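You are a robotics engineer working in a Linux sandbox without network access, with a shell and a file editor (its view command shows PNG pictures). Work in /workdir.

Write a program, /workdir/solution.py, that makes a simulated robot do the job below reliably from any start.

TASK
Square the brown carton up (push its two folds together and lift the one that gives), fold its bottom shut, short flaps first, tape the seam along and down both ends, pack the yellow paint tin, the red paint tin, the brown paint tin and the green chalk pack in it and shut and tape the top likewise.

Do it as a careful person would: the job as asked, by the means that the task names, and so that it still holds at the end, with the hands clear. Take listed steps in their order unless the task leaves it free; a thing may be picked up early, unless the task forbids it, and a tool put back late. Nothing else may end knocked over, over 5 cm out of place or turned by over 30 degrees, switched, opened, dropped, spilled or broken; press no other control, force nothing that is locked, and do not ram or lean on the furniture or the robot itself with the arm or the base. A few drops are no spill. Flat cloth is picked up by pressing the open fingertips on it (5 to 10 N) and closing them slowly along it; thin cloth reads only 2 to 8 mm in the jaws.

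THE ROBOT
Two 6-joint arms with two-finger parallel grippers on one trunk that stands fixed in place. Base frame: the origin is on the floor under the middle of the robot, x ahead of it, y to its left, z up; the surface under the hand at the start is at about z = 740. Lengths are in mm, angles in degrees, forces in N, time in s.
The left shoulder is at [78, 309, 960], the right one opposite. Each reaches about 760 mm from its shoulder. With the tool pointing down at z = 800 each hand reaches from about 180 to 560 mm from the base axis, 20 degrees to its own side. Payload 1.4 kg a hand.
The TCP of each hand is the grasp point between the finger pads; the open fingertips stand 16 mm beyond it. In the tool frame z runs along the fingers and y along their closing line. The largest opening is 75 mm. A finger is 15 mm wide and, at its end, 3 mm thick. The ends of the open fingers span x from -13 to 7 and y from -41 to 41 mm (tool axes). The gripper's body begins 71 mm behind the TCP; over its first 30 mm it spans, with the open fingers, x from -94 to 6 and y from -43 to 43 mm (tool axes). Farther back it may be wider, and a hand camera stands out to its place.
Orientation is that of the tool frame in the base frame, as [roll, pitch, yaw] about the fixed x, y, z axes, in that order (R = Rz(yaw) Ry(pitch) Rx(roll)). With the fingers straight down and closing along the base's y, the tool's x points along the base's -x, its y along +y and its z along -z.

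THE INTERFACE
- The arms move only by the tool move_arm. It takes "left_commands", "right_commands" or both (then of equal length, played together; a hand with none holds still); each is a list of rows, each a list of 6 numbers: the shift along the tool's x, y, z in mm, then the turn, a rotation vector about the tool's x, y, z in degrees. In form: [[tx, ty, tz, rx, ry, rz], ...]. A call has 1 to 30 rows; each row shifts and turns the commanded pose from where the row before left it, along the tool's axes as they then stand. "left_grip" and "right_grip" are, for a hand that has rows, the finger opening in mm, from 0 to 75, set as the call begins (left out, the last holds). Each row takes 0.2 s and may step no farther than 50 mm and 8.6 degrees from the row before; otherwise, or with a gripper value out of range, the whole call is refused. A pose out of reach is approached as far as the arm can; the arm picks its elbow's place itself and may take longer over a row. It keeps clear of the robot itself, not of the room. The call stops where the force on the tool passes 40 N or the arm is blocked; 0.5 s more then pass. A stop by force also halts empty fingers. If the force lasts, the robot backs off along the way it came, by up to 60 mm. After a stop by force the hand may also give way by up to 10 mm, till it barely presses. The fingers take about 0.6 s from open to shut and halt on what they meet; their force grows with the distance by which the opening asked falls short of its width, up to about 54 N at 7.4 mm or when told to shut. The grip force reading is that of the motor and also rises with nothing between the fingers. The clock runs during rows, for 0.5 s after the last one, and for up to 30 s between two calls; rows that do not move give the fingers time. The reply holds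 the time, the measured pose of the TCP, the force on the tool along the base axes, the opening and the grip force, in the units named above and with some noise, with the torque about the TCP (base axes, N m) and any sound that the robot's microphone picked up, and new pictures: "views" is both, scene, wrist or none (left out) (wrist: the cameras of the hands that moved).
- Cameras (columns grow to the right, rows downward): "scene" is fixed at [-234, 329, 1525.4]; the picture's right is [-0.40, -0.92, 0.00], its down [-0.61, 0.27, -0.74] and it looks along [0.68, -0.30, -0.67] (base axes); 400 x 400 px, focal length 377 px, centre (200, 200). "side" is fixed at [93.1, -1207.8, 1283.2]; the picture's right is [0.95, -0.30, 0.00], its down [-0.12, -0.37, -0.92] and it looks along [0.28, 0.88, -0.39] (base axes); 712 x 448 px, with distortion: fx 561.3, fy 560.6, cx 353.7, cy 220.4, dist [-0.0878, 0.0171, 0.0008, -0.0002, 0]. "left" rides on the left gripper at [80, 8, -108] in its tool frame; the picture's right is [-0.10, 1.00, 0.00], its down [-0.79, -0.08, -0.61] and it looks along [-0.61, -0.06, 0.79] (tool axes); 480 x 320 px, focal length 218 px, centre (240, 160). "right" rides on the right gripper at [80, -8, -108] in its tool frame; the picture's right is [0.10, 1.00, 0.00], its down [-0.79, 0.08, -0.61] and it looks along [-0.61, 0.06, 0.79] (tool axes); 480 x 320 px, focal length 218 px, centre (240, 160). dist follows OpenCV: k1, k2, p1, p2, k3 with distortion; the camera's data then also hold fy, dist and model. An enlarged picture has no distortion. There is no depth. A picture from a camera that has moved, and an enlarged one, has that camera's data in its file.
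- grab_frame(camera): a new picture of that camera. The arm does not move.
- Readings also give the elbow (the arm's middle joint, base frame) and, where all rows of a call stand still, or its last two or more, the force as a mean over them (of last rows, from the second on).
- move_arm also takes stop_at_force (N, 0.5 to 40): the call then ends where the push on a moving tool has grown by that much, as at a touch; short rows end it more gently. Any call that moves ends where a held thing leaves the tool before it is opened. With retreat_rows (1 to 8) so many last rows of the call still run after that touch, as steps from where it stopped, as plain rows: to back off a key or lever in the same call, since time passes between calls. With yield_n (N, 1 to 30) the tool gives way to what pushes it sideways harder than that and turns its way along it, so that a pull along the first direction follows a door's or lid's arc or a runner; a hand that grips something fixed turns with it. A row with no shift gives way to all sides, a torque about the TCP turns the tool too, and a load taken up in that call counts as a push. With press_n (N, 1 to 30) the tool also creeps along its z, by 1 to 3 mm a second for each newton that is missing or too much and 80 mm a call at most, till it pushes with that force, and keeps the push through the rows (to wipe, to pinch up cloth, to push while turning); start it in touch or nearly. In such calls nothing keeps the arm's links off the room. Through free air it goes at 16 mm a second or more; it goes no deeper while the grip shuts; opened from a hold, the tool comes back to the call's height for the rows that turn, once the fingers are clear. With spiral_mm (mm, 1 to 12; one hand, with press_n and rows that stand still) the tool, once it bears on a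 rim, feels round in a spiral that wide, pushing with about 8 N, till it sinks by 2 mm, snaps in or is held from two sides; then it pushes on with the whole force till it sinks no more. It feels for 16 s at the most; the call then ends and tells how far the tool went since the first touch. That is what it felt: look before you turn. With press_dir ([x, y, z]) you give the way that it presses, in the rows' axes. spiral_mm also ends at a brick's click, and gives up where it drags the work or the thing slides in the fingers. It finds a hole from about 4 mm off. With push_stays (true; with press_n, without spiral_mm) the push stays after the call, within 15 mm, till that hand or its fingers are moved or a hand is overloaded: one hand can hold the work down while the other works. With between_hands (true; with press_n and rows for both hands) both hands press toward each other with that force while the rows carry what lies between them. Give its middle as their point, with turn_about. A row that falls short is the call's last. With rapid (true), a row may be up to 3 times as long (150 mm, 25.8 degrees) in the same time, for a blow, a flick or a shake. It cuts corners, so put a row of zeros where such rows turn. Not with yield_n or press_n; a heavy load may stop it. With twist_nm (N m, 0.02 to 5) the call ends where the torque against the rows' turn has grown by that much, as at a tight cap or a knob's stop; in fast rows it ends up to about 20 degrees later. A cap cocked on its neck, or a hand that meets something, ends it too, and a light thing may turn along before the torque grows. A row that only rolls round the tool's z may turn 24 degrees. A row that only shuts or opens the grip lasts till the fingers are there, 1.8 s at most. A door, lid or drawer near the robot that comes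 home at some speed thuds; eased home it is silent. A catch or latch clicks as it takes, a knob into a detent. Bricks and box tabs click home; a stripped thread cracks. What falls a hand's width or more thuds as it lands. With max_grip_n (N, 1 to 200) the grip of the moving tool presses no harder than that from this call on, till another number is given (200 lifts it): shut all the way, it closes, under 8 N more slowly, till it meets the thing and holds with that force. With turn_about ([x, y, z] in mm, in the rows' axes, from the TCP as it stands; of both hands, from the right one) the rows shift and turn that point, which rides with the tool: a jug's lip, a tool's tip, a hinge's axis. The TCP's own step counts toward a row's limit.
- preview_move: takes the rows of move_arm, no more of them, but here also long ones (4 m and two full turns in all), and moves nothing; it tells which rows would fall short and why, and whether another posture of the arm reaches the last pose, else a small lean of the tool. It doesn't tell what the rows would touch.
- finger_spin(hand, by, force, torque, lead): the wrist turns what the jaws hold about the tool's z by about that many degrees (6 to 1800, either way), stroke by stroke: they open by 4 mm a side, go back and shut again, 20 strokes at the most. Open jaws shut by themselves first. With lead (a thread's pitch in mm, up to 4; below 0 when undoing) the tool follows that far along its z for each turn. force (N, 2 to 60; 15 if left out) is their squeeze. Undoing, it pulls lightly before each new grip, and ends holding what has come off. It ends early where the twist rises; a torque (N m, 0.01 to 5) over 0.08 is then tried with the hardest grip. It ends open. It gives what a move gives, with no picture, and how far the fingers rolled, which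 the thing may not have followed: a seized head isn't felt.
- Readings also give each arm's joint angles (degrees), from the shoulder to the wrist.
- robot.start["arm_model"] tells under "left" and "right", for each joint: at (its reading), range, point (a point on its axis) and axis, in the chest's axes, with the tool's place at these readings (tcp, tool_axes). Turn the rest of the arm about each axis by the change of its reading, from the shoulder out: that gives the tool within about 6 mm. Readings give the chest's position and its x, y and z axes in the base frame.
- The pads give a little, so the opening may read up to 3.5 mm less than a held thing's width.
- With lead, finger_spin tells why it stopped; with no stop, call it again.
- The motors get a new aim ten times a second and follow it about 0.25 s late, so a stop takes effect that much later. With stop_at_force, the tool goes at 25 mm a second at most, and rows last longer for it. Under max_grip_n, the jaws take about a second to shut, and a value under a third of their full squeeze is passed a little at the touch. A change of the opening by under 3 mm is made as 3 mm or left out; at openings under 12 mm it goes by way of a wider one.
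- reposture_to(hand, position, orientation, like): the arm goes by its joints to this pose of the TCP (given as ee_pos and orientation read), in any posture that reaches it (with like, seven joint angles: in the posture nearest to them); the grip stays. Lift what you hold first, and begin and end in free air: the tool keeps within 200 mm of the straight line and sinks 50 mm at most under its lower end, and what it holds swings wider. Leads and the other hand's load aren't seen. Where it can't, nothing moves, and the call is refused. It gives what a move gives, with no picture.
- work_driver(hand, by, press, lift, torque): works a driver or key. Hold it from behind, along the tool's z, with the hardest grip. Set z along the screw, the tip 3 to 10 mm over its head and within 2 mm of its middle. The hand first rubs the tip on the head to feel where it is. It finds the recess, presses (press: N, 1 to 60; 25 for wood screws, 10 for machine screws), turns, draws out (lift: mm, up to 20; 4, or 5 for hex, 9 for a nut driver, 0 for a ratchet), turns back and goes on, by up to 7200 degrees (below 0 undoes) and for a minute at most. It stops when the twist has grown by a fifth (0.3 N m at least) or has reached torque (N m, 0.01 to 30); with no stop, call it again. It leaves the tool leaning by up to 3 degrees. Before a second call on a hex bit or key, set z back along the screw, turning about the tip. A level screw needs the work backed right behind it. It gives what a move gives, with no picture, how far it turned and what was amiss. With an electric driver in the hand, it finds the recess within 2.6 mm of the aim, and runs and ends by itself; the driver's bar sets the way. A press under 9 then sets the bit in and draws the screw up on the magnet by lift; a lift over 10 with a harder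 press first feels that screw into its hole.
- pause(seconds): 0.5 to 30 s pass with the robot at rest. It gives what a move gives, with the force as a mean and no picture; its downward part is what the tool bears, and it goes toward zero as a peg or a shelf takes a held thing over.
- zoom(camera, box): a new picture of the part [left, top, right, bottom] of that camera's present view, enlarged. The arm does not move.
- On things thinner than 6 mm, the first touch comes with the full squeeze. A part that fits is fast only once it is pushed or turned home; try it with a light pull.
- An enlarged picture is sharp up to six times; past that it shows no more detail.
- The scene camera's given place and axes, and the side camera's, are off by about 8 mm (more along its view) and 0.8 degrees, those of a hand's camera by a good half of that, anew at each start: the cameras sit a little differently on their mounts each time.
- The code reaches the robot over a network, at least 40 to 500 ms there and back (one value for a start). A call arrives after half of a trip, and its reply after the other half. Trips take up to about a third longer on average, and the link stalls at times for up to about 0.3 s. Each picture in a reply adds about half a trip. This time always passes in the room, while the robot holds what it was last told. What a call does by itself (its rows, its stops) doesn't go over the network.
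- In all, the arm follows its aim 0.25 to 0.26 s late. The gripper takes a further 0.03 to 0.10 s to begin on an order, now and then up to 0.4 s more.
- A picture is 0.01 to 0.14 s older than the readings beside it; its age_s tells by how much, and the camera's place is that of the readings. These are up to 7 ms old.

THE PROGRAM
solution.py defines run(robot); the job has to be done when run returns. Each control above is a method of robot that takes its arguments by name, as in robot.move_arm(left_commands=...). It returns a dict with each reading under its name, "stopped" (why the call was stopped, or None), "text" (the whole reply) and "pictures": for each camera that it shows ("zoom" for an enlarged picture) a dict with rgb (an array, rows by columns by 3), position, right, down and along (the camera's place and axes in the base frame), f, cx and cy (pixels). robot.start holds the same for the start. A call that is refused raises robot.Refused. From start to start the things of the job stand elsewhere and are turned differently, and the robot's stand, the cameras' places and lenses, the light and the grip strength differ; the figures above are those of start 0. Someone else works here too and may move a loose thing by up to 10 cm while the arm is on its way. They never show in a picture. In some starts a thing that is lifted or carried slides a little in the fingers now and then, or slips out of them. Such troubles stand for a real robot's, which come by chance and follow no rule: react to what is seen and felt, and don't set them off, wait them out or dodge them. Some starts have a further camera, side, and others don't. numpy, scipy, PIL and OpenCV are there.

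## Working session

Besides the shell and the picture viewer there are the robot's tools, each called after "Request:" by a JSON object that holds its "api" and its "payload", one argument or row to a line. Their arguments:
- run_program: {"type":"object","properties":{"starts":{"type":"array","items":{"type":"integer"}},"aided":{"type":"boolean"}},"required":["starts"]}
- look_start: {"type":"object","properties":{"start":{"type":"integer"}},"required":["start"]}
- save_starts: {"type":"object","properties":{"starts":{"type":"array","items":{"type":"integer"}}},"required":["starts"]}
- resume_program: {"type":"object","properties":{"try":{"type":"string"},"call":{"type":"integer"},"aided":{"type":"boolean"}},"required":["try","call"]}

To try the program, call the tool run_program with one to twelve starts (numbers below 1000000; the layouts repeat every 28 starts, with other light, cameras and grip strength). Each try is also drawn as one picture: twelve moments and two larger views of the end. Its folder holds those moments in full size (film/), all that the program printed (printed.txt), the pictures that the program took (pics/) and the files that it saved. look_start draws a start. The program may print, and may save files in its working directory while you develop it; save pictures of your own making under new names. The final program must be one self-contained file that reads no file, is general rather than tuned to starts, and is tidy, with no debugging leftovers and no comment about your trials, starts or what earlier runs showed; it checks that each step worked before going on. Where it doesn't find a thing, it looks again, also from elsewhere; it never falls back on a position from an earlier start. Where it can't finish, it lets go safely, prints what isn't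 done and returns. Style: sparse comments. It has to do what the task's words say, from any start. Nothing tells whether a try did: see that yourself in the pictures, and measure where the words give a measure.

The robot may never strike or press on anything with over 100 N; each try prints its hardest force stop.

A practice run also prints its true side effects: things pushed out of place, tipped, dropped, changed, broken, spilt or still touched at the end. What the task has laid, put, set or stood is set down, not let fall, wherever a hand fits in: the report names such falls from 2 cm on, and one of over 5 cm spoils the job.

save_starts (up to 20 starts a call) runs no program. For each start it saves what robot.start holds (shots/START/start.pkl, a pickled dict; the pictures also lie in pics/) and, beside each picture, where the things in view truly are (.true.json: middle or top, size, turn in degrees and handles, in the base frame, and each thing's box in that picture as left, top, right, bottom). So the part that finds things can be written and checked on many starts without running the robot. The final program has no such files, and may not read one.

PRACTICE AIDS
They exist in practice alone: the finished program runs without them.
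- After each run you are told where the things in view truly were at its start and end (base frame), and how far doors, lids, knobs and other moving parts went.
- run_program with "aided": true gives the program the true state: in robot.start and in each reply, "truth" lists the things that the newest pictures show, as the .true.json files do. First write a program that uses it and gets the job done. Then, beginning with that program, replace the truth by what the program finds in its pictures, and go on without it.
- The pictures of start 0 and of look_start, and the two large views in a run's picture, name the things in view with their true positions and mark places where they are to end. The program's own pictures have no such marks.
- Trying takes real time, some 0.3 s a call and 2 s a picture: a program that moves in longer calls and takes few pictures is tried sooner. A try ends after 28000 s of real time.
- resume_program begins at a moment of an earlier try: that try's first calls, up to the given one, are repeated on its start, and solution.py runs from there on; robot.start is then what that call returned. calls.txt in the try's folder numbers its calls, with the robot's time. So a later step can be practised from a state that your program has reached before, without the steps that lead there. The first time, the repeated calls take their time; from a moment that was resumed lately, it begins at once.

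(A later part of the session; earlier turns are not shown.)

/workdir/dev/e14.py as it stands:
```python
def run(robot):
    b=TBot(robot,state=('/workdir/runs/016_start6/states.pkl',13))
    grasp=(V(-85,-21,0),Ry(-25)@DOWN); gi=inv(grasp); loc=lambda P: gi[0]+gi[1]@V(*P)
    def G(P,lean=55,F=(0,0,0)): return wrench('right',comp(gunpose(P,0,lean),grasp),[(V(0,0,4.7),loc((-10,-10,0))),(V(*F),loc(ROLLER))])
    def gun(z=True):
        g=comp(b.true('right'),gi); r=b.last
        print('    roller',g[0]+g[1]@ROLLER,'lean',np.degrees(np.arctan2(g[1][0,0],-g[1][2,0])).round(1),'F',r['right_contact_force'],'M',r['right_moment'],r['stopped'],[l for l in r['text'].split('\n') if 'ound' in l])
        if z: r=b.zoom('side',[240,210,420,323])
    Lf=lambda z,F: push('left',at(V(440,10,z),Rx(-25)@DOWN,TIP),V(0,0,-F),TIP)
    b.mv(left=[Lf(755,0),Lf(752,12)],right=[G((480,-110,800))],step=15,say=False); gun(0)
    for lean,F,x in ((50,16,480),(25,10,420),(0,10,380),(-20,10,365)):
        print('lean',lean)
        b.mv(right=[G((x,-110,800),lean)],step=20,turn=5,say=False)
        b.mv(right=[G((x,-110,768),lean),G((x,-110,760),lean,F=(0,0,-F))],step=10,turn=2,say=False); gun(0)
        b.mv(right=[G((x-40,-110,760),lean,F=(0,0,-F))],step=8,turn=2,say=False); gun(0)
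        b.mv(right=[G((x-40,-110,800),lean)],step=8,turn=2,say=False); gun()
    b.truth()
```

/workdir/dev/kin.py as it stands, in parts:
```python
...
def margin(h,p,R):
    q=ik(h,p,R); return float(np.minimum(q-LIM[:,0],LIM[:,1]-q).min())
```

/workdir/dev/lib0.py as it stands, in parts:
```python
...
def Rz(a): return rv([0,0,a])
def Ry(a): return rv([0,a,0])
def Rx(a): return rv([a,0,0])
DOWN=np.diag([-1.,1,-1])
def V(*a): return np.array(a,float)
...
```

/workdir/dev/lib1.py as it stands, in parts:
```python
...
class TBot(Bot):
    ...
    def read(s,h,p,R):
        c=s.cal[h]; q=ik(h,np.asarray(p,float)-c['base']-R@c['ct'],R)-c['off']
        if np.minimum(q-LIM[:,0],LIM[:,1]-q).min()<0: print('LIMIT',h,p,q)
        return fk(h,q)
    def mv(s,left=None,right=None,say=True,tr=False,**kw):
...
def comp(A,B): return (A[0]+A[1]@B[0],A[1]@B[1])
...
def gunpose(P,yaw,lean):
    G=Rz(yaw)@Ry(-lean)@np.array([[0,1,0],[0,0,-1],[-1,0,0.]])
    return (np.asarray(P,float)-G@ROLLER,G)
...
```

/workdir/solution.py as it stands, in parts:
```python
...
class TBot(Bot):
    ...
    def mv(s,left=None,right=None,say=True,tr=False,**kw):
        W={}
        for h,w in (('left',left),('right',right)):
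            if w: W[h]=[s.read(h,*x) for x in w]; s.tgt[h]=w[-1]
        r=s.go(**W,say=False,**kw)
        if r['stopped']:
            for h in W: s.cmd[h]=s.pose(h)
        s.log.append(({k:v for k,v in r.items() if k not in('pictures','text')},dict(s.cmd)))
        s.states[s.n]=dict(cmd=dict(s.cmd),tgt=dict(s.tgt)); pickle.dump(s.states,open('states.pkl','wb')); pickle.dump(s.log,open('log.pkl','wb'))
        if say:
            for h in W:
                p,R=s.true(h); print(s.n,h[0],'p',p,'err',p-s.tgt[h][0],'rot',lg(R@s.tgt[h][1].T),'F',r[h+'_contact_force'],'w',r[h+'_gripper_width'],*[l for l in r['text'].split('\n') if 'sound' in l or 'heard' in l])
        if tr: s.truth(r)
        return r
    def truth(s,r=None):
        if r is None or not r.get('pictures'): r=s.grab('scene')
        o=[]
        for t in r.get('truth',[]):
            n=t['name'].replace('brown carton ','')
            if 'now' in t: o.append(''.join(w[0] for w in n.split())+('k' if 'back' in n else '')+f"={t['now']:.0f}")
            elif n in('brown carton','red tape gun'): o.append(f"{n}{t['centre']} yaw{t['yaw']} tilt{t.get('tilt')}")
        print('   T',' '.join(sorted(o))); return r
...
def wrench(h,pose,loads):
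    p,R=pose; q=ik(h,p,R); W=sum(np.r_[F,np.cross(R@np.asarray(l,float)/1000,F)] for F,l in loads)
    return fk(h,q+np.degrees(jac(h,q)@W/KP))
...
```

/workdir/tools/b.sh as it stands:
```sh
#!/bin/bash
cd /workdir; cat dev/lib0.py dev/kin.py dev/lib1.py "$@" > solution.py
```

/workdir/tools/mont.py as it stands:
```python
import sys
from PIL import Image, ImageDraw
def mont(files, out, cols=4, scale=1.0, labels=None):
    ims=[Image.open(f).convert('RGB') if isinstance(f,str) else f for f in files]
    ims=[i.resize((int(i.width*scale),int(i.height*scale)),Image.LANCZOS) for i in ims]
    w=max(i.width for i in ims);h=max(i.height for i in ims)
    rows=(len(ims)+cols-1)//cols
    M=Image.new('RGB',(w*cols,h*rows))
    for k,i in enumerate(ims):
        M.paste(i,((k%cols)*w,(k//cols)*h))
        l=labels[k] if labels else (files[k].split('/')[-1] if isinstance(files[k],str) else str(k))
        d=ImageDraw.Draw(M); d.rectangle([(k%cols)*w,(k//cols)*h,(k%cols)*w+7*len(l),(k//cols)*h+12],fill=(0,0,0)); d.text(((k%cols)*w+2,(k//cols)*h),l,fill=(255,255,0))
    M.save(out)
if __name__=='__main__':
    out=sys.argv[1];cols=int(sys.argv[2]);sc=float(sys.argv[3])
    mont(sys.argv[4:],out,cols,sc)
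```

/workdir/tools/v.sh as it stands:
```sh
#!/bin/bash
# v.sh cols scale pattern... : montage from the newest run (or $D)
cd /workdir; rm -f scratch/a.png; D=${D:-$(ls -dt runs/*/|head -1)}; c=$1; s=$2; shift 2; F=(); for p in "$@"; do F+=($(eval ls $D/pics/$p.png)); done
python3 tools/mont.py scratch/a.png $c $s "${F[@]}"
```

Request:
{"api": "resume_program", "payload": {
  "try": "016_start6",
  "call": 13,
  "aided": true
}}

```text
start 6: the program ran to its end; ended at 59 s after 22 calls; force stops 0; side effects: carton left is still touched; tape gun is still touched; picture: runs/018_start6/film.png
truly, at the start (base frame, mm): brown carton middle [420.0, -60.0, 742.0], turned -90.0 degrees; yellow paint tin middle [457.0, 199.0, 759.0], turned 2.0 degrees; brown carton inside top [375.0, -60.0, 813.0], turned -90.0 degrees; red paint tin middle [604.0, 130.0, 759.0], turned -175.0 degrees; brown paint tin middle [474.0, 302.0, 759.0], turned -159.0 degrees; green chalk pack middle [342.0, 296.0, 753.0], turned -70.0 degrees; brown carton left bottom flap middle [338.0, -30.0, 748.0], turned to 0.0 degrees (shut 90.0, open 0.0); brown carton front bottom flap middle [334.0, -60.0, 742.0], turned to 0.0 degrees (shut 90.0, open 0.0); brown carton left wall middle [420.0, -30.0, 748.0], turned to 2.0 degrees (shut 90.0, open 0.0); brown carton back bottom flap middle [334.0, -200.0, 751.0], turned to 0.0 degrees (shut 90.0, open 0.0); brown carton right bottom flap middle [338.0, -230.0, 744.0], turned to -0.0 degrees (shut 90.0, open 0.0); brown carton back wall middle [420.0, -200.0, 751.0], turned to 178.0 degrees (shut 90.0, open 0.0); brown carton left top flap middle [502.0, -30.0, 748.0], turned to 0.0 degrees (shut 90.0, open 0.0);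 brown carton front top flap middle [506.0, -60.0, 742.0], turned to 0.0 degrees (shut 90.0, open 0.0); brown carton right wall middle [420.0, -230.0, 744.0], turned to 2.0 degrees (shut 90.0, open 0.0); brown carton back top flap middle [506.0, -200.0, 751.0], turned to 0.0 degrees (shut 90.0, open 0.0)
truly, at the end (base frame, mm): brown carton middle [420.0, -60.0, 742.0], turned -90.0 degrees; yellow paint tin middle [457.0, 199.0, 759.0], turned 2.0 degrees; brown carton inside top [375.0, -60.0, 814.0], turned -90.0 degrees; red paint tin middle [604.0, 130.0, 759.0], turned -175.0 degrees; brown paint tin middle [474.0, 302.0, 759.0], turned -159.0 degrees; green chalk pack middle [342.0, 296.0, 753.0], turned -70.0 degrees; brown carton left wall middle [420.0, -30.0, 748.0], turned to 2.0 degrees (shut 90.0, open 0.0); brown carton left top flap middle [502.0, -30.0, 748.0], turned to 0.0 degrees (shut 90.0, open 0.0); red tape gun middle [419.0, -106.0, 900.0], turned 180.0 degrees; brown carton front top flap middle [506.0, -60.0, 742.0], turned to 0.1 degrees (shut 90.0, open 0.0); brown carton left bottom flap middle [337.0, -30.0, 748.0], turned to 0.1 degrees (shut 90.0, open 0.0); brown carton front bottom flap middle [334.0, -60.0, 742.0], turned to 0.1 degrees (shut 90.0, open 0.0); brown carton back wall middle [420.0, -200.0, 751.0], turned to 178.0 degrees (shut 90.0, open 0.0); brown carton back top flap middle [506.0, -200.0, 750.0], turned to 0.4 degrees (shut 90.0, open 0.0); brown carton back bottom flap middle [334.0, -200.0, 750.0], turned to 0.6 degrees (shut 90.0, open 0.0); brown carton right wall middle [420.0, -230.0, 744.0], turned to 2.0 degrees (shut 90.0, open 0.0)
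truly, parts that move: brown carton left bottom flap turns from 90 (shut) to 0 (open) degrees: 0 at the start, 0 to 0.1 on the way, 0.1 at the end; brown carton front bottom flap turns from 90 (shut) to 0 (open) degrees: 0 at the start, 0 to 0.1 on the way, 0.1 at the end; brown carton left wall turns from 90 (shut) to 0 (open) degrees: 2 at the start, 2 to 2 on the way, 2 at the end; brown carton back bottom flap turns from 90 (shut) to 0 (open) degrees: 0 at the start, 0 to 0.7 on the way, 0.6 at the end; brown carton right bottom flap turns from 90 (shut) to 0 (open) degrees: -0 at the start, -0 to -0 on the way, -0 at the end; brown carton back wall turns from 90 (shut) to 0 (open) degrees: 178 at the start, 178 to 178 on the way, 178 at the end; brown carton left top flap turns from 90 (shut) to 0 (open) degrees: 0 at the start, 0 to 0 on the way, 0 at the end; brown carton front top flap turns from 90 (shut) to 0 (open) degrees: 0 at the start, 0 to 0.1 on the way, 0.1 at the end
    roller [ 485.4 -109.5  807.3] lean 56.1 F [0.0, -1.3, -1.6] M [-0.04, 0.28, 0.02] None []
lean 50
    roller [ 467.2 -113.5  746.2] lean 46.9 F [-0.4, -1.1, 12.1] M [-0.24, -1.29, -0.11] None []
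    roller [ 434.6 -118.4  744.8] lean 47.5 F [2.9, -1.4, 8.9] M [-0.03, -1.35, 0.1] None []
    roller [ 438.5 -115.6  794. ] lean 49.3 F [-0.6, 1.7, -7.6] M [-0.05, 0.21, -0.14] None []
lean 25
    roller [ 414.6 -112.3  756.8] lean 23.9 F [1.2, -0.8, 6.1] M [-0.2, -0.06, -0.02] None []
    roller [ 386.8 -114.4  757.1] lean 26.0 F [5.2, -0.7, 3.5] M [0.05, -0.37, 0.05] None []
    roller [ 379.2 -113.7  793.2] lean 24.2 F [-0.8, 1.6, -7.9] M [-0.13, 0.11, -0.12] None []
lean 0
    roller [ 382.7 -114.8  760.7] lean 0.6 F [-5.8, 1.3, 7.8] M [-0.4, 0.47, 0.0] None []
    roller [ 363.  -111.5  760.8] lean 4.3 F [3.8, -0.4, 5.6] M [-0.19, 0.21, -0.04] None []
    roller [ 337.8 -113.6  793.8] lean -0.6 F [0.2, 0.1, -7.4] M [-0.11, -0.06, 0.0] None []
lean -20
    roller [ 367.2 -110.7  767.6] lean -19.6 F [0.2, -1.3, 8.6] M [-0.35, 1.09, 0.08] None []
    roller [ 330.  -103.5  767.9] lean -19.9 F [5.7, -1.2, 6.6] M [-0.19, 1.04, 0.02] None []
    roller [ 320.8 -111.   794.3] lean -21.0 F [0.2, -0.2, -5.7] M [-0.08, -0.07, 0.01] None []
   T bbfk=1 brown carton[420.0, -60.0, 742.0] yaw-90.0 tilt0 btfk=0 bwk=178 fbf=0 ftf=0 lbf=0 ltf=0 lw=2 red tape gun[419.0, -106.0, 900.0] yaw180.0 tilt90 rw=2
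```

```bash
cd /workdir; tools/v.sh 2 0.8 '0{1[5-9],[2-9][0-9]}_zoom' 2>/dev/null
```

```text
(no output)
```

View /workdir/scratch/a.png

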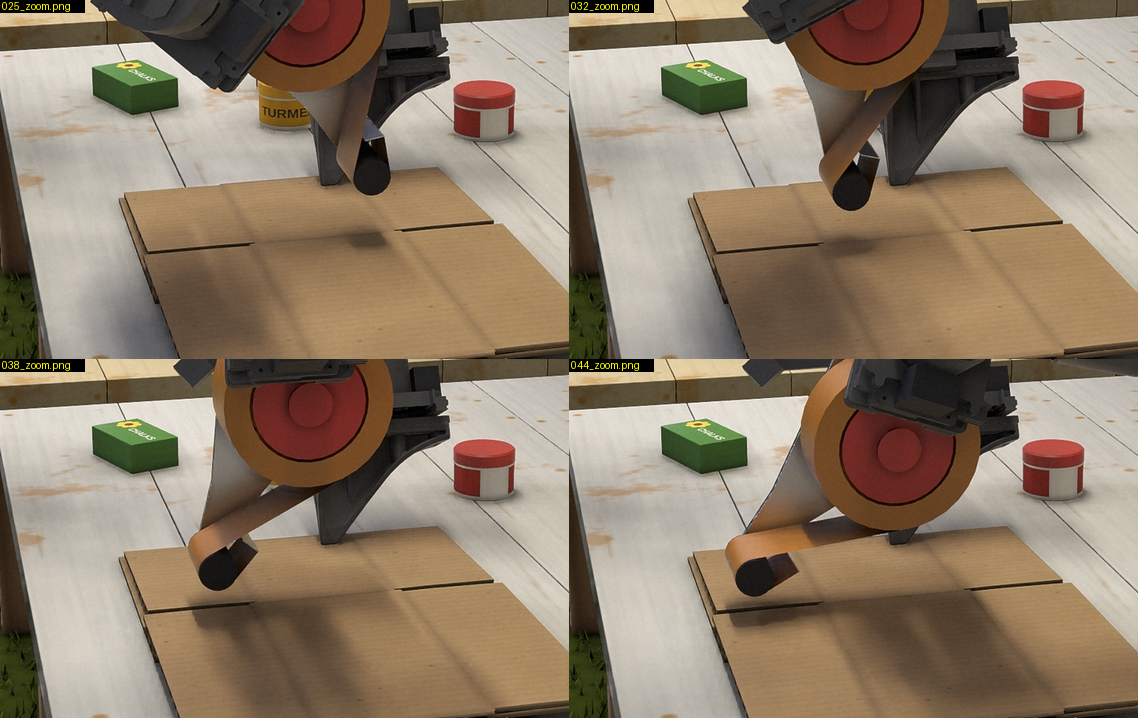

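```bash
cd /workdir; python3 - <<'E'
s=open('dev/e14.py').read()
s=s.replace("V(440,10,z),Rx(-25)","V(510,28,z),Ry(-25)@Rx(-40)").replace("-110,","-28,").replace("((50,16,480),(25,10,420),(0,10,380),(-20,10,365))","((40,10,440),(5,10,400))").replace("x-40","x-70").replace("G((480,-28,800))","G((440,-28,810),40)")
s=s.replace("b.mv(left=[Lf(755,0),Lf(752,12)],right=","b.mv(left=[Lf(790,0),Lf(750,0),Lf(747,12)],step=15);b.mv(right=").replace("[240,210,420,323]","[240,190,420,303]")
open('dev/e15.py','w').write(s)
E
tools/b.sh dev/e15.py
```

```text
(no output)
```

Request:
{"api": "resume_program", "payload": {
  "try": "016_start6",
  "call": 13,
  "aided": true
}}

```text
start 6: the program ran to its end; ended at 43 s after 13 calls; force stops 0; side effects: carton left top is still touched; tape gun is still touched; picture: runs/019_start6/film.png
truly, at the start (base frame, mm): brown carton middle [420.0, -60.0, 742.0], turned -90.0 degrees; yellow paint tin middle [457.0, 199.0, 759.0], turned 2.0 degrees; brown carton inside top [375.0, -60.0, 813.0], turned -90.0 degrees; red paint tin middle [604.0, 130.0, 759.0], turned -175.0 degrees; brown paint tin middle [474.0, 302.0, 759.0], turned -159.0 degrees; green chalk pack middle [342.0, 296.0, 753.0], turned -70.0 degrees; brown carton left bottom flap middle [338.0, -30.0, 748.0], turned to 0.0 degrees (shut 90.0, open 0.0); brown carton front bottom flap middle [334.0, -60.0, 742.0], turned to 0.0 degrees (shut 90.0, open 0.0); brown carton left wall middle [420.0, -30.0, 748.0], turned to 2.0 degrees (shut 90.0, open 0.0); brown carton back bottom flap middle [334.0, -200.0, 751.0], turned to 0.0 degrees (shut 90.0, open 0.0); brown carton right bottom flap middle [338.0, -230.0, 744.0], turned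 to -0.0 degrees (shut 90.0, open 0.0); brown carton back wall middle [420.0, -200.0, 751.0], turned to 178.0 degrees (shut 90.0, open 0.0); brown carton left top flap middle [502.0, -30.0, 748.0], turned to 0.0 degrees (shut 90.0, open 0.0); brown carton front top flap middle [506.0, -60.0, 742.0], turned to 0.0 degrees (shut 90.0, open 0.0); brown carton right wall middle [420.0, -230.0, 744.0], turned to 2.0 degrees (shut 90.0, open 0.0); brown carton back top flap middle [506.0, -200.0, 751.0], turned to 0.0 degrees (shut 90.0, open 0.0)
truly, at the end (base frame, mm): brown carton middle [420.0, -60.0, 742.0], turned -90.0 degrees; yellow paint tin middle [457.0, 199.0, 759.0], turned 2.0 degrees; brown carton inside top [375.0, -60.0, 814.0], turned -90.0 degrees; red paint tin middle [604.0, 130.0, 759.0], turned -175.0 degrees; brown paint tin middle [474.0, 302.0, 759.0], turned -159.0 degrees; green chalk pack middle [342.0, 296.0, 753.0], turned -70.0 degrees; brown carton left top flap middle [502.0, -30.0, 748.0], turned to 0.4 degrees (shut 90.0, open 0.0); red tape gun middle [445.0, -29.0, 931.0], turned -6.0 degrees; brown carton front top flap middle [506.0, -60.0, 742.0], turned to -0.0 degrees (shut 90.0, open 0.0); brown carton left wall middle [420.0, -30.0, 748.0], turned to 2.0 degrees (shut 90.0, open 0.0); brown carton left bottom flap middle [337.0, -30.0, 748.0], turned to 0.0 degrees (shut 90.0, open 0.0); brown carton front bottom flap middle [334.0, -60.0, 742.0], turned to 0.0 degrees (shut 90.0, open 0.0); brown carton back top flap middle [506.0, -200.0, 751.0], turned to 0.0 degrees (shut 90.0, open 0.0); brown carton back wall middle [420.0, -200.0, 751.0], turned to 178.0 degrees (shut 90.0, open 0.0); brown carton right top flap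 middle [502.0, -230.0, 744.0], turned to -0.0 degrees (shut 90.0, open 0.0); brown carton right wall middle [420.0, -230.0, 744.0], turned to 2.0 degrees (shut 90.0, open 0.0)
truly, parts that move: brown carton left bottom flap turns from 90 (shut) to 0 (open) degrees: 0 at the start, 0 to 0 on the way, 0 at the end; brown carton front bottom flap turns from 90 (shut) to 0 (open) degrees: 0 at the start, 0 to 0 on the way, 0 at the end; brown carton left wall turns from 90 (shut) to 0 (open) degrees: 2 at the start, 2 to 2 on the way, 2 at the end; brown carton back bottom flap turns from 90 (shut) to 0 (open) degrees: 0 at the start, 0 to 0 on the way, 0 at the end; brown carton right bottom flap turns from 90 (shut) to 0 (open) degrees: -0 at the start, -0 to -0 on the way, -0 at the end; brown carton back wall turns from 90 (shut) to 0 (open) degrees: 178 at the start, 178 to 178 on the way, 178 at the end; brown carton left top flap turns from 90 (shut) to 0 (open) degrees: 0 at the start, 0 to 0.4 on the way, 0.4 at the end; brown carton front top flap turns from 90 (shut) to 0 (open) degrees: 0 at the start, 0 to 0 on the way, -0 at the end
14 l p [502.3  41.  759.2] err [ 43.4 -29.3  62.4] rot [-8.2 -9.5 -1. ] F [-3.5, 0.6, 13.7] w 0.0
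    roller [443.7 -27.9 810.5] lean 40.2 F [2.9, -0.9, -6.9] M [0.04, 0.26, 0.09] None []
lean 40
    roller [432.7 -32.9 752.4] lean 37.9 F [-1.5, -0.6, 8.6] M [-0.23, -0.35, -0.12] None []
LIMIT right [267.5 -36.9 896.4] [ 29.3   9.  165.3 -50.1  50.4 120.6]
    roller [395.1 -34.6 752.9] lean 39.4 F [3.0, 0.5, 1.7] M [-0.07, -0.62, 0.1] None []
    roller [396.2 -31.7 797.1] lean 39.8 F [0.6, -1.4, -4.0] M [-0.02, 0.23, -0.01] None []
lean 5
LIMIT right [ 424.3  -25.1 1021. ] [ 16.9  17.1 113.5   7.2  28.5 121.5]
LIMIT right [425.3 -24.8 988.4] [ 16.9  21.1 116.6   0.2  28.5 121.5]
LIMIT right [424.6 -32.  927.5] [ 16.9  24.9 119.2   2.3  36.  119.9]
    roller [425.4 -34.3 758.5] lean 5.0 F [1.5, -0.1, 7.7] M [-0.38, 0.41, -0.02] None []
LIMIT right [354.3 -32.4 930.4] [ 20.7  12.6 137.6  -8.4  38.1 125.6]
    roller [418.1 -32.5 758.4] lean 7.6 F [3.9, 0.8, 4.2] M [-0.04, 0.13, -0.02] None []
LIMIT right [ 354.8  -24.5 1018.7] [ 20.8   3.8 131.5  -2.5  31.1 127.2]
    roller [401.9 -36.8 786.2] lean 4.5 F [1.0, -0.3, -7.2] M [-0.1, 0.03, -0.06] None []
   T brown carton[420.0, -60.0, 742.0] yaw-90.0 tilt0 btfk=0 bwk=178 fbf=0 ftf=-0 lbf=0 ltf=0 lw=2 red tape gun[445.0, -29.0, 931.0] yaw-6.0 tilt89 rtf=-0 rw=2
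```

```bash
cd /workdir; tools/v.sh 2 0.8 '0{1[5-9],[2-9][0-9]}_zoom' 2>/dev/null
```

```text
(no output)
```

View /workdir/scratch/a.png

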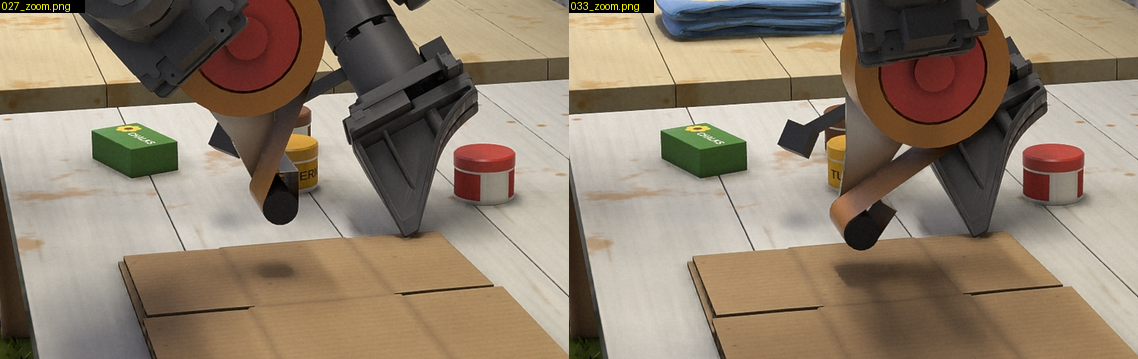

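```bash
cd /workdir; python3 - <<'E'
exec(open('/workdir/tools/ut.py').read()); exec(open('/workdir/dev/lib1.py').read())
def stroke(c,yaw,top,l0,l1):
    d=Rz(yaw)@V(1,0,0); out=[]
    for s,z,l in ((112,top-50,l0),(112,top+12,l0),(30,top+12,l0),(-112,top+12,l1),(-112,top-55,l1),(-112,top-55,25)):
        out.append(gunpose(V(c[0],c[1],z)+s*d,yaw,l))
    return out
for name,grasps,yaws in (('nat',[(V(gx,-24.5,0),Ry(-a)@DOWN) for a,gx in((25,-85),)],(-15,0,15,30,45)),('rev',[(V(-85,-24.5,0),Ry(-15)@Rz(180)@DOWN)],(-105,-90,-75,-60,-45))):
  for g in grasps:
    for c in ((400,-60),(500,-60),(400,-150),(500,-150)):
      for l0 in (0,30):
        print(name,c,l0,*[f'yaw{yaw}:'+'/'.join(str(int(min(margin('right',*comp(G,g)) for G in stroke(c,yaw,top,l0,58)))) for top in (914,844)) for yaw in yaws])
E
```

```text
nat (400, -60) 0 yaw-15:-26/-26 yaw0:-29/-165 yaw15:-142/-95 yaw30:-258/-206 yaw45:-346/-297
nat (400, -60) 30 yaw-15:-26/-26 yaw0:-5/-165 yaw15:8/-4 yaw30:-32/-3 yaw45:-146/-97
nat (500, -60) 0 yaw-15:-59/-19 yaw0:-185/-138 yaw15:-321/-274 yaw30:-451/-401 yaw45:-544/-496
nat (500, -60) 30 yaw-15:-19/-19 yaw0:3/0 yaw15:-59/-7 yaw30:-193/-145 yaw45:-319/-271
nat (400, -150) 0 yaw-15:-9/-75 yaw0:-64/-8 yaw15:-171/-119 yaw30:-254/-204 yaw45:-311/-263
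nat (400, -150) 30 yaw-15:-9/-75 yaw0:8/-7 yaw15:-26/-5 yaw30:-69/-26 yaw45:-143/-97
nat (500, -150) 0 yaw-15:-93/-47 yaw0:-220/-172 yaw15:-346/-295 yaw30:-444/-395 yaw45:-507/-460
nat (500, -150) 30 yaw-15:-4/-14 yaw0:10/1 yaw15:-97/-52 yaw30:-224/-175 yaw45:-313/-267
rev (400, -60) 0 yaw-105:-344/-304 yaw-90:-111/-75 yaw-75:14/14 yaw-60:22/22 yaw-45:31/31
rev (400, -60) 30 yaw-105:-344/-304 yaw-90:-111/-75 yaw-75:14/14 yaw-60:22/22 yaw-45:31/29
rev (500, -60) 0 yaw-105:-313/-277 yaw-90:-127/-96 yaw-75:9/22 yaw-60:34/34 yaw-45:40/30
rev (500, -60) 30 yaw-105:-313/-277 yaw-90:-127/-96 yaw-75:9/22 yaw-60:34/34 yaw-45:46/30
rev (400, -150) 0 yaw-105:-137/-98 yaw-90:9/9 yaw-75:16/16 yaw-60:23/23 yaw-45:28/17
rev (400, -150) 30 yaw-105:-137/-98 yaw-90:9/9 yaw-75:16/16 yaw-60:23/19 yaw-45:28/17
rev (500, -150) 0 yaw-105:-139/-106 yaw-90:6/18 yaw-75:27/27 yaw-60:38/33 yaw-45:31/19
rev (500, -150) 30 yaw-105:-139/-106 yaw-90:6/18 yaw-75:27/27 yaw-60:38/33 yaw-45:31/19
```

```bash
cd /workdir; mkdir -p src; cat > src/10_base.py <<'E'
import cv2
import numpy as np
from scipy.ndimage import map_coordinates
from scipy.optimize import least_squares, minimize
from scipy.spatial.transform import Rotation

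TABLE = 740.0
SIDE = {'left': 1, 'right': -1}
LIMITS = np.array([[-148, 173], [-88, 118], [37, 175], [-88, 88], [2, 178], [-118, 118]], float)
STIFFNESS = np.array([80, 80, 80, 10.5, 10.5, 10])
DOWN = np.diag([-1.0, 1.0, -1.0])
TIP = np.array([0.0, 0.0, 16.0])
UP = np.array([0.0, 0.0, 1.0])


class Trouble(Exception):
    pass


def V(*a):
    return np.array(a, float)


def unit(v):
    return v / np.linalg.norm(v, axis=-1, keepdims=True)


def sin(a):
    return np.sin(np.radians(a))


def cos(a):
    return np.cos(np.radians(a))


def atan(y, x):
    return np.degrees(np.arctan2(y, x))


def wrap(a, period=360):
    return (a + period / 2) % period - period / 2


def Rx(a):
    return np.array([[1, 0, 0], [0, cos(a), -sin(a)], [0, sin(a), cos(a)]])


def Ry(a):
    return np.array([[cos(a), 0, sin(a)], [0, 1, 0], [-sin(a), 0, cos(a)]])


def Rz(a):
    return np.array([[cos(a), -sin(a), 0], [sin(a), cos(a), 0], [0, 0, 1]])


def turn(vector):
    return cv2.Rodrigues(np.radians(np.array(vector, float)))[0]


def rotvec(R):
    return Rotation.from_matrix(R).as_rotvec(degrees=True)


class Pose:
    """A frame, with the force (N) and moment (N m) that a hand is to exert there."""

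    def __init__(self, p, R=np.eye(3), wrench=np.zeros(6)):
        self.p, self.R, self.wrench = np.array(p, float), R, wrench

    def __matmul__(self, other):
        return Pose(self.p + self.R @ other.p, self.R @ other.R)

    def __call__(self, *point):
        return np.asarray(point[0] if len(point) == 1 else point, float) @ self.R.T + self.p

    def inverse(self):
        return Pose(-self.R.T @ self.p, self.R.T)

    def moved(self, *by):
        return Pose(self.p + (by[0] if len(by) == 1 else V(*by)), self.R, self.wrench)

    def pushing(self, force, at=TIP):
        force = np.asarray(force, float)
        return Pose(self.p, self.R, self.wrench + np.r_[force, np.cross(self.R @ at / 1000, force)])

    def toward(self, other, t):
        return Pose(self.p + t * (other.p - self.p), turn(t * rotvec(other.R @ self.R.T)) @ self.R,
                    self.wrench + t * (other.wrench - self.wrench))


def place(point, R, at=TIP):
    return Pose(point - R @ np.asarray(at, float), R)


# ---------------------------------------------------------------- arms

def chain(side, q):
    s = SIDE[side]
    base = V(60, 300 * s, 960)
    R = Rz(-s * q[0])
    points, axes = [base, base + 20 * R[:, 0]], [-s * UP] + [R[:, 1]] * 3
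    for angle, link in zip(q[1:4], ((0, 0, 264), (-60, 0, 245), (0, 0, 74))):
        R = R @ Ry(angle)
        points.append(points[-1] + R @ link)
    axes.append(-s * R[:, 0])
    R = R @ Rx(-s * (q[4] - 90)) @ Rz(-s * q[5])
    points.append(points[-1])
    axes.append(-s * R[:, 2])
    return Pose(points[-1] + R @ (44, 0, 166.3), R), np.array(points), np.array(axes)


def fk(side, q):
    return chain(side, q)[0]


def ik(side, pose):
    s = SIDE[side]
    wrist = pose(-44, 0, -166.3) - V(60, 300 * s, 960)
    bearing = atan(wrist[1], wrist[0])
    M = Rz(-bearing) @ pose.R
    yaw = -np.degrees(np.arcsin(np.clip(M[1, 2], -1, 1)))
    pitch = wrap(atan(M[0, 2], M[2, 2]) - 120) + 120
    N = Rx(-yaw) @ Ry(-pitch) @ M
    x, y = np.hypot(*wrist[:2]) - 20 - 74 * sin(pitch), wrist[2] - 74 * cos(pitch)
    upper, fore = 264, np.hypot(60, 245)
    c = (x * x + y * y - upper ** 2 - fore ** 2) / (2 * upper * fore)
    bend = np.degrees(np.arccos(np.clip(c, -1, 1)))
    shoulder = atan(x, y) - atan(fore * sin(bend), upper + fore * cos(bend))
    elbow = bend + 13.76 - 200 * max(0, c - 1)
    return V(-s * bearing, shoulder, elbow, pitch - shoulder - elbow, 90 - s * yaw, -s * atan(N[1, 0], N[0, 0]))


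def torques(side, q, wrench):
    tool, points, axes = chain(side, q)
    return (axes * (np.cross((tool.p - points) / 1000, wrench[:3]) + wrench[3:])).sum(1)


def slack(q):
    return float(np.minimum(q - LIMITS[:, 0], LIMITS[:, 1] - q).min())


class Arm:
    def __init__(self, side, reply):
        self.side = side
        self.offset, self.base, self.tool = np.zeros(6), np.zeros(3), np.zeros(3)
        self.friction = V(0.5, 0.55, 0.5, 0.3, 0.3, 0.3)
        self.load = None
        self.read(reply)
        self.reset()

    def read(self, reply):
        h = self.side
        R = Rotation.from_euler('xyz', reply[h + '_orientation'], degrees=True).as_matrix()
        self.reading = Pose(reply[h + '_ee_pos'], R)
        self.q = ik(h, self.reading)
        self.force = np.array(reply.get(h + '_mean force', reply[h + '_contact_force']), float)
        self.width = reply[h + '_gripper_width']

    def reset(self):
        self.command, self.aim = self.reading, self.pose
        self.q_aim, self.heading = self.q, np.zeros(6)

    def true(self, q):
        pose = fk(self.side, q + self.offset)
        return Pose(pose(self.tool) + self.base, pose.R)

    @property
    def pose(self):
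        return self.true(self.q)

    def joints(self, pose):
        return ik(self.side, Pose(pose(-self.tool) - self.base, pose.R)) - self.offset

    def steer(self, pose):
        """The command that makes the soft joints rest at this pose under its wrench, their load and friction."""
        if self.load:
            pose = pose.pushing(self.load[0] * UP, self.load[1])
        q = self.joints(pose)
        if slack(q) < 0: print('LIMIT', self.side, pose.p, q)  #DEV
        q = np.clip(q, *LIMITS.T)
        self.heading = np.clip(self.heading + (q - self.q_aim) / 0.3, -1, 1)
        self.q_aim = q
        q = q + self.heading * self.friction + np.degrees(torques(self.side, q, pose.wrench) / STIFFNESS)
        if slack(q) < -1: print('LIMITF', self.side, pose.p, q)  #DEV
        return fk(self.side, np.clip(q, *LIMITS.T))

    def row(self, command):
        step = self.command.inverse() @ command
        self.command = command
        return np.r_[step.p, rotvec(step.R)]


class Body:
    def __init__(self, robot):
        self.robot, self.reply = robot, robot.start
        self.arms = {h: Arm(h, robot.start) for h in SIDE}
        self.left, self.right = self.arms['left'], self.arms['right']

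    def take(self, reply):
        self.reply = reply
        for arm in self.arms.values():
            arm.read(reply)
        return reply

    def move(self, left=None, right=None, step=30.0, swing=6.0, rest=0, **options):
        """Leads the hands through their poses in step. Returns False if the call was stopped."""
        ways = {h: list(w) if isinstance(w, (list, tuple)) else [w]
                for h, w in (('left', left), ('right', right)) if w is not None}
        for h in SIDE:
            if h + '_grip' in options:
                ways.setdefault(h, [self.arms[h].aim])
        commands = {h: [] for h in ways}
        for i in range(max(map(len, ways.values()))):
            legs = {h: (self.arms[h].aim, w[min(i, len(w) - 1)]) for h, w in ways.items()}
            n = int(np.ceil(max(max(np.linalg.norm(b.p - a.p) / step, np.linalg.norm(rotvec(b.R @ a.R.T)) / swing,
                                    np.linalg.norm((b.wrench - a.wrench)[:3]) / 3, 1) for a, b in legs.values())))
            for h, (a, b) in legs.items():
                commands[h] += [self.arms[h].steer(a.toward(b, k / n)) for k in range(1, n + 1)]
                self.arms[h].aim = b
        return self.send(commands, rest, **options)

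    def send(self, commands, rest=0, **options):
        rows = {h: [] for h in commands}
        for poses in zip(*commands.values()):
            starts = [self.arms[h].command for h in commands]
            n = int(np.ceil(max(max(np.linalg.norm(b.p - a.p) / 49, np.linalg.norm(rotvec(b.R @ a.R.T)) / 8.4, 1)
                                for a, b in zip(starts, poses))))
            for h, a, b in zip(commands, starts, poses):
                rows[h] += [self.arms[h].row(a.toward(b, k / n)).tolist() for k in range(1, n + 1)]
        for h in rows:
            rows[h] += [[0.0] * 6] * rest
        count = len(next(iter(rows.values())))
        views = options.pop('views', None)
        for i in range(0, count, 30):
            if views and i + 30 >= count:
                options['views'] = views
            reply = self.take(self.robot.move_arm(**{h + '_commands': r[i:i + 30] for h, r in rows.items()}, **options))
            if reply['stopped']:
                print('STOP', reply['stopped'])  #DEV
                for h in rows:
                    self.arms[h].reset()
                return False
        return True
E
cat > dev/dev.py <<'E'

import pickle, os, copy
np.set_printoptions(precision=1, suppress=True, linewidth=200)
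CAL6={'right':dict(offset=V(-0.34,0.21,0.34,1.38,-0.88,1.85),tool=V(2.5,-1,0),base=V(12.29,-2.78,-2.29)),
      'left':dict(offset=V(-0.4,-0.81,1.12,-1.98,0.08,-2.24),tool=V(6,1,-1),base=V(-5.69,1.11,0.51))}
class Counter:
    def __init__(s,robot,n=0): s._r=robot; s.n=n; s.start=robot.start; s.Refused=robot.Refused
    def __getattr__(s,k):
        f=getattr(s._r,k)
        def g(**kw):
            r=f(**kw); s.n+=1; return r
        return g
def dump(o):
    if isinstance(o,Pose): return ('POSE',o.p,o.R,o.wrench)
    if isinstance(o,dict): return {k:dump(v) for k,v in o.items()}
    return o
def undump(o):
    if isinstance(o,tuple) and len(o)==4 and isinstance(o[0],str) and o[0]=='POSE': return Pose(*o[1:])
    if isinstance(o,dict): return {k:undump(v) for k,v in o.items()}
    return o
class Dev(Body):
    def __init__(s,robot,state=None,cal=CAL6):
        super().__init__(Counter(robot,state[1] if state else 0)); s.states={}; s.keep={}; s.jlog=[]
        for h,a in s.arms.items(): a.__dict__.update(cal[h]); a.reset()
        if state:
            s.states={k:v for k,v in pickle.load(open(f'/workdir/runs/{state[0]}/states.pkl','rb')).items() if k<=state[1]}
            st=undump(s.states[max(s.states)]); s.keep=st['keep']
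            for h,a in s.arms.items(): a.__dict__.update(st[h])
    def send(s,commands,rest=0,say=False,tr=False,**o):
        ok=super().send(commands,rest,**o)
        s.states[s.robot.n]=dump(dict(keep=dict(s.keep),**{h:dict(a.__dict__) for h,a in s.arms.items()})); pickle.dump(s.states,open('states.pkl','wb'))
        for h in commands:
            a=s.arms[h]; s.jlog.append((h,a.q-a.q_aim,a.heading,a.aim.wrench))
            if say: print(' ',s.robot.n,h[0],'p',a.pose.p,'err',a.pose.p-a.aim.p,'rot',rotvec(a.pose.R@a.aim.R.T),'F',a.force,'w',a.width)
        for l in s.reply['text'].split('\n'):
            if 'ound' in l or 'heard' in l: print('  ',s.robot.n,l)
        pickle.dump(s.jlog,open('jlog.pkl','wb'))
        if tr: s.truth()
        return ok
    def truth(s,cams=('side',),say=True):
        s.th=getattr(s,'th',{}); o={}
        for c in cams:
            for t in s.robot.grab_frame(camera=c).get('truth',[]):
                n=t['name'].replace('brown carton ',''); s.th[n]=t
                if 'now' in t:
                    if n in('left wall','right wall'): o['th']=f"th={t['now']:.0f}"
                    elif 'flap' in n and abs(t['now'])>2.5: o[n]=''.join(w[0] for w in n.replace('back','k').split()[:2])+f"={t['now']:.0f}"
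                elif n in('brown carton','inside','red tape gun'): o[n]=f"{n[:5]}{[int(x) for x in t.get('centre',t.get('top'))]}y{t['yaw']:.0f}t{t.get('tilt','')}"
                elif 'tin' not in n and 'chalk' not in n: o[n]=str(t)
        if say: print('  T',s.robot.n,*sorted(o.values()))
        return s.th
    def zoom(s,cam,P,half):
        pic=s.robot.start['pictures'].get(cam) or pickle.load(open('/workdir/shots/6/start.pkl','rb'))['pictures'][cam]
        d=P-pic['position']; z=d@pic['along']; u=V(pic['cx']+pic['f']*(d@pic['right'])/z,pic['cy']+pic['f']*(d@pic['down'])/z)
        H,W=pic['rgb'].shape[:2]; hy=half*pic['f']/z; hx=hy*W/H
        return s.robot.zoom(camera=cam,box=[int(max(0,u[0]-hx)),int(max(0,u[1]-hy)),int(min(W,u[0]+hx)),int(min(H,u[1]+hy))])
E
cat > tools/b.sh <<'E'
#!/bin/bash
cd /workdir; cat src/10_base.py dev/dev.py "$@" > solution.py; python3 -m py_compile solution.py
E
cat > dev/f1.py <<'E'
def run(robot):
    b=Dev(robot)
    C=Pose((420,-60,TABLE),Rz(-90)); U=C.R
    def L(u,z,F,lean=25): return place(C(u,0,z),Rx(-lean)@DOWN,(0,-3,16)).pushing(U@V(F,0,-2))
    def Rr(th,F,lean,N=0,out=0,gap=30):
        fold=V(103+140*cos(th)+out,0,140*sin(th)+3); d=unit(fold+V(100,0,0))
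        R=Rx(lean)@DOWN
        depth=np.interp(th,[0,20,90,140],[4,12,13,6])
        across=np.interp(th,[0,20,60],[-gap/2,-gap/2,0])
        at=V(0,across,16-depth)
        return place(C(fold),R,at).pushing(U@(-F*d-V(0,0,N)),at)
    lean=lambda th: np.interp(th,[0,30,90,140],[25,40,40,20])
    b.move(L(-125,100,0),Rr(0,0,25,out=20).moved(0,0,100),left_grip=0,right_grip=30,say=1)
    b.move(L(-112,10,0),Rr(0,0,25,out=12).moved(0,0,12),say=1)
    b.move(L(-112,-1,0),Rr(0,0,25,N=2,out=12),step=10,say=1)
    b.move([L(-104,-1,0),L(-101,-1,4)],[Rr(0,0,25,N=2,out=3),Rr(0,4,25,N=2)],step=8,say=1); b.zoom('side',C(240,0,20),60)
    b.move(L(-101,-1,20),Rr(0,20,25,N=2),say=1); b.zoom('side',C(240,0,20),60)
    force=lambda th: np.interp(th,[0,12,25,40,60,100,115,140],[20,20,14,9,6,5,2,0])
    down=lambda th: np.interp(th,[95,115,140],[0,8,6])
    cur=0
    for th in (8,16,30,60,90,110,125,145):
        ths=np.linspace(cur,th,int((th-cur)/4)+2)[1:]; cur=th
        if th==125: b.move([L(-120,10,0,50),L(-200,100,0,40),L(-260,200,0,20)])
        b.move([L(-101,-1,force(t),np.interp(t,[30,110],[25,50])) for t in ths] if th<=110 else None,[Rr(t,force(t),lean(t),down(t)) for t in ths],step=12,tr=1,say=1)
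    b.move(right=[Rr(t,0,lean(t),out=max(0,110-t)) for t in range(140,70,-5)],tr=1)
E
tools/b.sh dev/f1.py
```

```text
(no output)
```

Request:
{"api": "run_program", "payload": {
  "starts": [6],
  "aided": true
}}

```text
start 6: the program ran to its end; ended at 29 s after 26 calls; force stops 1, the hardest at 40 N; side effects: carton back is still touched; carton right is still touched; picture: runs/020_start6/film.png
truly, at the start (base frame, mm): brown carton middle [420.0, -60.0, 742.0], turned -90.0 degrees; yellow paint tin middle [457.0, 199.0, 759.0], turned 2.0 degrees; brown carton inside top [375.0, -60.0, 813.0], turned -90.0 degrees; red paint tin middle [604.0, 130.0, 759.0], turned -175.0 degrees; brown paint tin middle [474.0, 302.0, 759.0], turned -159.0 degrees; green chalk pack middle [342.0, 296.0, 753.0], turned -70.0 degrees; brown carton left bottom flap middle [338.0, -30.0, 748.0], turned to 0.0 degrees (shut 90.0, open 0.0); brown carton front bottom flap middle [334.0, -60.0, 742.0], turned to 0.0 degrees (shut 90.0, open 0.0); brown carton left wall middle [420.0, -30.0, 748.0], turned to 2.0 degrees (shut 90.0, open 0.0); brown carton back bottom flap middle [334.0, -200.0, 751.0], turned to 0.0 degrees (shut 90.0, open 0.0); brown carton right bottom flap middle [338.0, -230.0, 744.0], turned to -0.0 degrees (shut 90.0, open 0.0); brown carton back wall middle [420.0, -200.0, 751.0], turned to 178.0 degrees (shut 90.0, open 0.0); brown carton left top flap middle [502.0, -30.0, 748.0], turned to 0.0 degrees (shut 90.0, open 0.0); brown carton front top flap middle [506.0, -60.0, 742.0], turned to 0.0 degrees (shut 90.0, open 0.0); brown carton right wall middle [420.0, -230.0, 744.0], turned to 2.0 degrees (shut 90.0,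 open 0.0); brown carton back top flap middle [506.0, -200.0, 751.0], turned to 0.0 degrees (shut 90.0, open 0.0)
truly, at the end (base frame, mm): brown carton middle [418.0, 78.0, 799.0], turned -88.0 degrees; yellow paint tin middle [460.0, 230.0, 759.0], turned 0.0 degrees; brown carton inside top [372.0, 118.0, 858.0], turned -88.0 degrees; red paint tin middle [604.0, 130.0, 759.0], turned -175.0 degrees; brown paint tin middle [474.0, 302.0, 759.0], turned -159.0 degrees; green chalk pack middle [342.0, 296.0, 753.0], turned -70.0 degrees; brown carton right wall middle [423.0, -59.0, 899.0], turned to 2.0 degrees (shut 90.0, open 0.0); brown carton back wall middle [422.0, -31.0, 886.0], turned to 178.0 degrees (shut 90.0, open 0.0); brown carton left wall middle [417.0, 107.0, 787.0], turned to 2.0 degrees (shut 90.0, open 0.0); brown carton right top flap middle [506.0, -56.0, 899.0], turned to -0.0 degrees (shut 90.0, open 0.0); brown carton left top flap middle [500.0, 110.0, 787.0], turned to 0.0 degrees (shut 90.0, open 0.0); brown carton right bottom flap middle [341.0, -62.0, 898.0], turned to -0.0 degrees (shut 90.0, open 0.0); brown carton back top flap middle [509.0, -28.0, 887.0], turned to 0.0 degrees (shut 90.0, open 0.0); brown carton front top flap middle [505.0, 82.0, 799.0], turned to 0.0 degrees (shut 90.0, open 0.0); brown carton back bottom flap middle [336.0, -34.0, 886.0], turned to 0.0 degrees (shut 90.0, open 0.0); brown carton left bottom flap middle [335.0, 104.0, 787.0], turned to 0.0 degrees (shut 90.0, open 0.0)
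truly, parts that move: brown carton left bottom flap turns from 90 (shut) to 0 (open) degrees: 0 at the start, 0 to 0 on the way, 0 at the end; brown carton front bottom flap turns from 90 (shut) to 0 (open) degrees: 0 at the start, 0 to 0 on the way, 0 at the end; brown carton left wall turns from 90 (shut) to 0 (open) degrees: 2 at the start, 2 to 2 on the way, 2 at the end; brown carton back bottom flap turns from 90 (shut) to 0 (open) degrees: 0 at the start, 0 to 0 on the way, 0 at the end; brown carton right bottom flap turns from 90 (shut) to 0 (open) degrees: -0 at the start, -0 to -0 on the way, -0 at the end; brown carton back wall turns from 90 (shut) to 0 (open) degrees: 178 at the start, 178 to 178 on the way, 178 at the end; brown carton left top flap turns from 90 (shut) to 0 (open) degrees: 0 at the start, 0 to 0 on the way, 0 at the end; brown carton front top flap turns from 90 (shut) to 0 (open) degrees: 0 at the start, 0 to 0 on the way, 0 at the end
t [0. 0. 0.] F [-0.3 -1.   0.8] w 29.9
  6 l p [420.6  43.9 762.8] err [ 0.6 -6.6 10.6] rot [-1.2 -0.2 -0.4] F [ 1.1 19.1  6.7] w 0.0
  6 r p [ 418.4 -286.6  759.6] err [-1.6  7.9 -0.6] rot [1.2 0.8 0. ] F [  4.4 -21.7   0.3] w 31.3
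  8 l p [420.5  43.9 762.5] err [ 0.5 -6.6 10.3] rot [-1.2 -0.2 -0.4] F [-2.9 20.8  7.1] w 0.0
  8 r p [ 416.6 -288.5  772.7] err [-3.4  4.2 -4.7] rot [-0.7  1.2  0.4] F [ -0.1 -16.2  -2.4] w 31.1
  T 9 brown[421, -63, 745]y-90t2 insid[376, -60, 817]y-90t th=2
  10 l p [420.7  44.5 762.3] err [ 0.7 -6.  10.1] rot [-1.1 -0.2 -0.4] F [-4.4 19.7  6.7] w 0.0
  10 r p [ 416.3 -289.2  785. ] err [-3.7 -1.2 -9.5] rot [-2.8  1.4  0.7] F [  0.4 -15.7  -2.3] w 31.1
  T 11 brown[420, -63, 749]y-91t4 insid[376, -57, 820]y-91t th=2
  12 l p [422.5  40.9 760.8] err [ 2.5 -9.6  8.5] rot [-1.8 -0.7 -0.4] F [ 0.9 10.5  4.2] w 0.0
  12 r p [ 418.1 -265.7  828.2] err [-1.9 12.4  5. ] rot [ 3.6  1.4 -0.8] F [-1.  -9.   0.2] w 30.6
  T 13 brown[422, -66, 769]y-91t16 insid[377, -46, 838]y-91t th=2
STOP stopped in row 7 (right hand): the held thing left the tool; the commanded pose is now the measured one
  14 l p [424.9  41.6 758.1] err [0. 0. 0.] rot [0. 0. 0.] F [-0.3  0.2  0.4] w 0.0
  14 r p [ 413.2 -225.4  861.6] err [0. 0. 0.] rot [0. 0. 0.] F [-0.5  0.4 -0.2] w 29.9
  T 15 brown[421, -65, 786]y-92t26 insid[376, -32, 850]y-92t th=2
  16 l p [424.8  51.2 755.5] err [ 4.8 -3.   7.1] rot [-1.  -0.8  0.1] F [2.1 3.9 3.7] w 0.0
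  16 r p [ 422.8 -188.1  893.5] err [  2.8 -23.2   8.2] rot [-2.1 -0.4 -2. ] F [  3.  -15.8   9.3] w 30.2
  T 17 brown[425, -48, 798]y-92t34 insid[381, -7, 857]y-92t th=2
  18 l p [424.8  59.2 753.8] err [4.8 4.  6.8] rot [-0.6 -0.6  0.8] F [1.2 4.1 6. ] w 0.0
  18 r p [ 431.4 -164.6  911.7] err [ 11.4 -46.4  32.3] rot [-2.6 -2.3 -3.5] F [ -1.9 -26.9  25.9] w 31.7
  T 19 brown[429, -36, 806]y-92t40 insid[386, 11, 861]y-92t th=2
STOP stopped in row 5 (right hand): the held thing left the tool; the commanded pose is now the measured one
  21 r p [425.9 -64.7 892.8] err [ 5.9 21.4 28. ] rot [ 9.4 -1.4  0.8] F [-4.  -2.6  3.5] w 30.8
  T 22 brown[412, 85, 797]y-87t34 insid[365, 123, 857]y-87t th=2
  23 r p [429.1 -28.6 893.7] err [ 9.1 23.1 61. ] rot [13.8 -1.2  1.1] F [-5.1 -9.5  9.3] w 31.9
  T 24 brown[415, 119, 798]y-87t34 insid[368, 157, 857]y-87t th=2
STOP stopped in row 6 (right hand): the held thing left the tool; the commanded pose is now the measured one
  T 26 brown[418, 78, 799]y-88t35 insid[372, 118, 858]y-88t th=2
```

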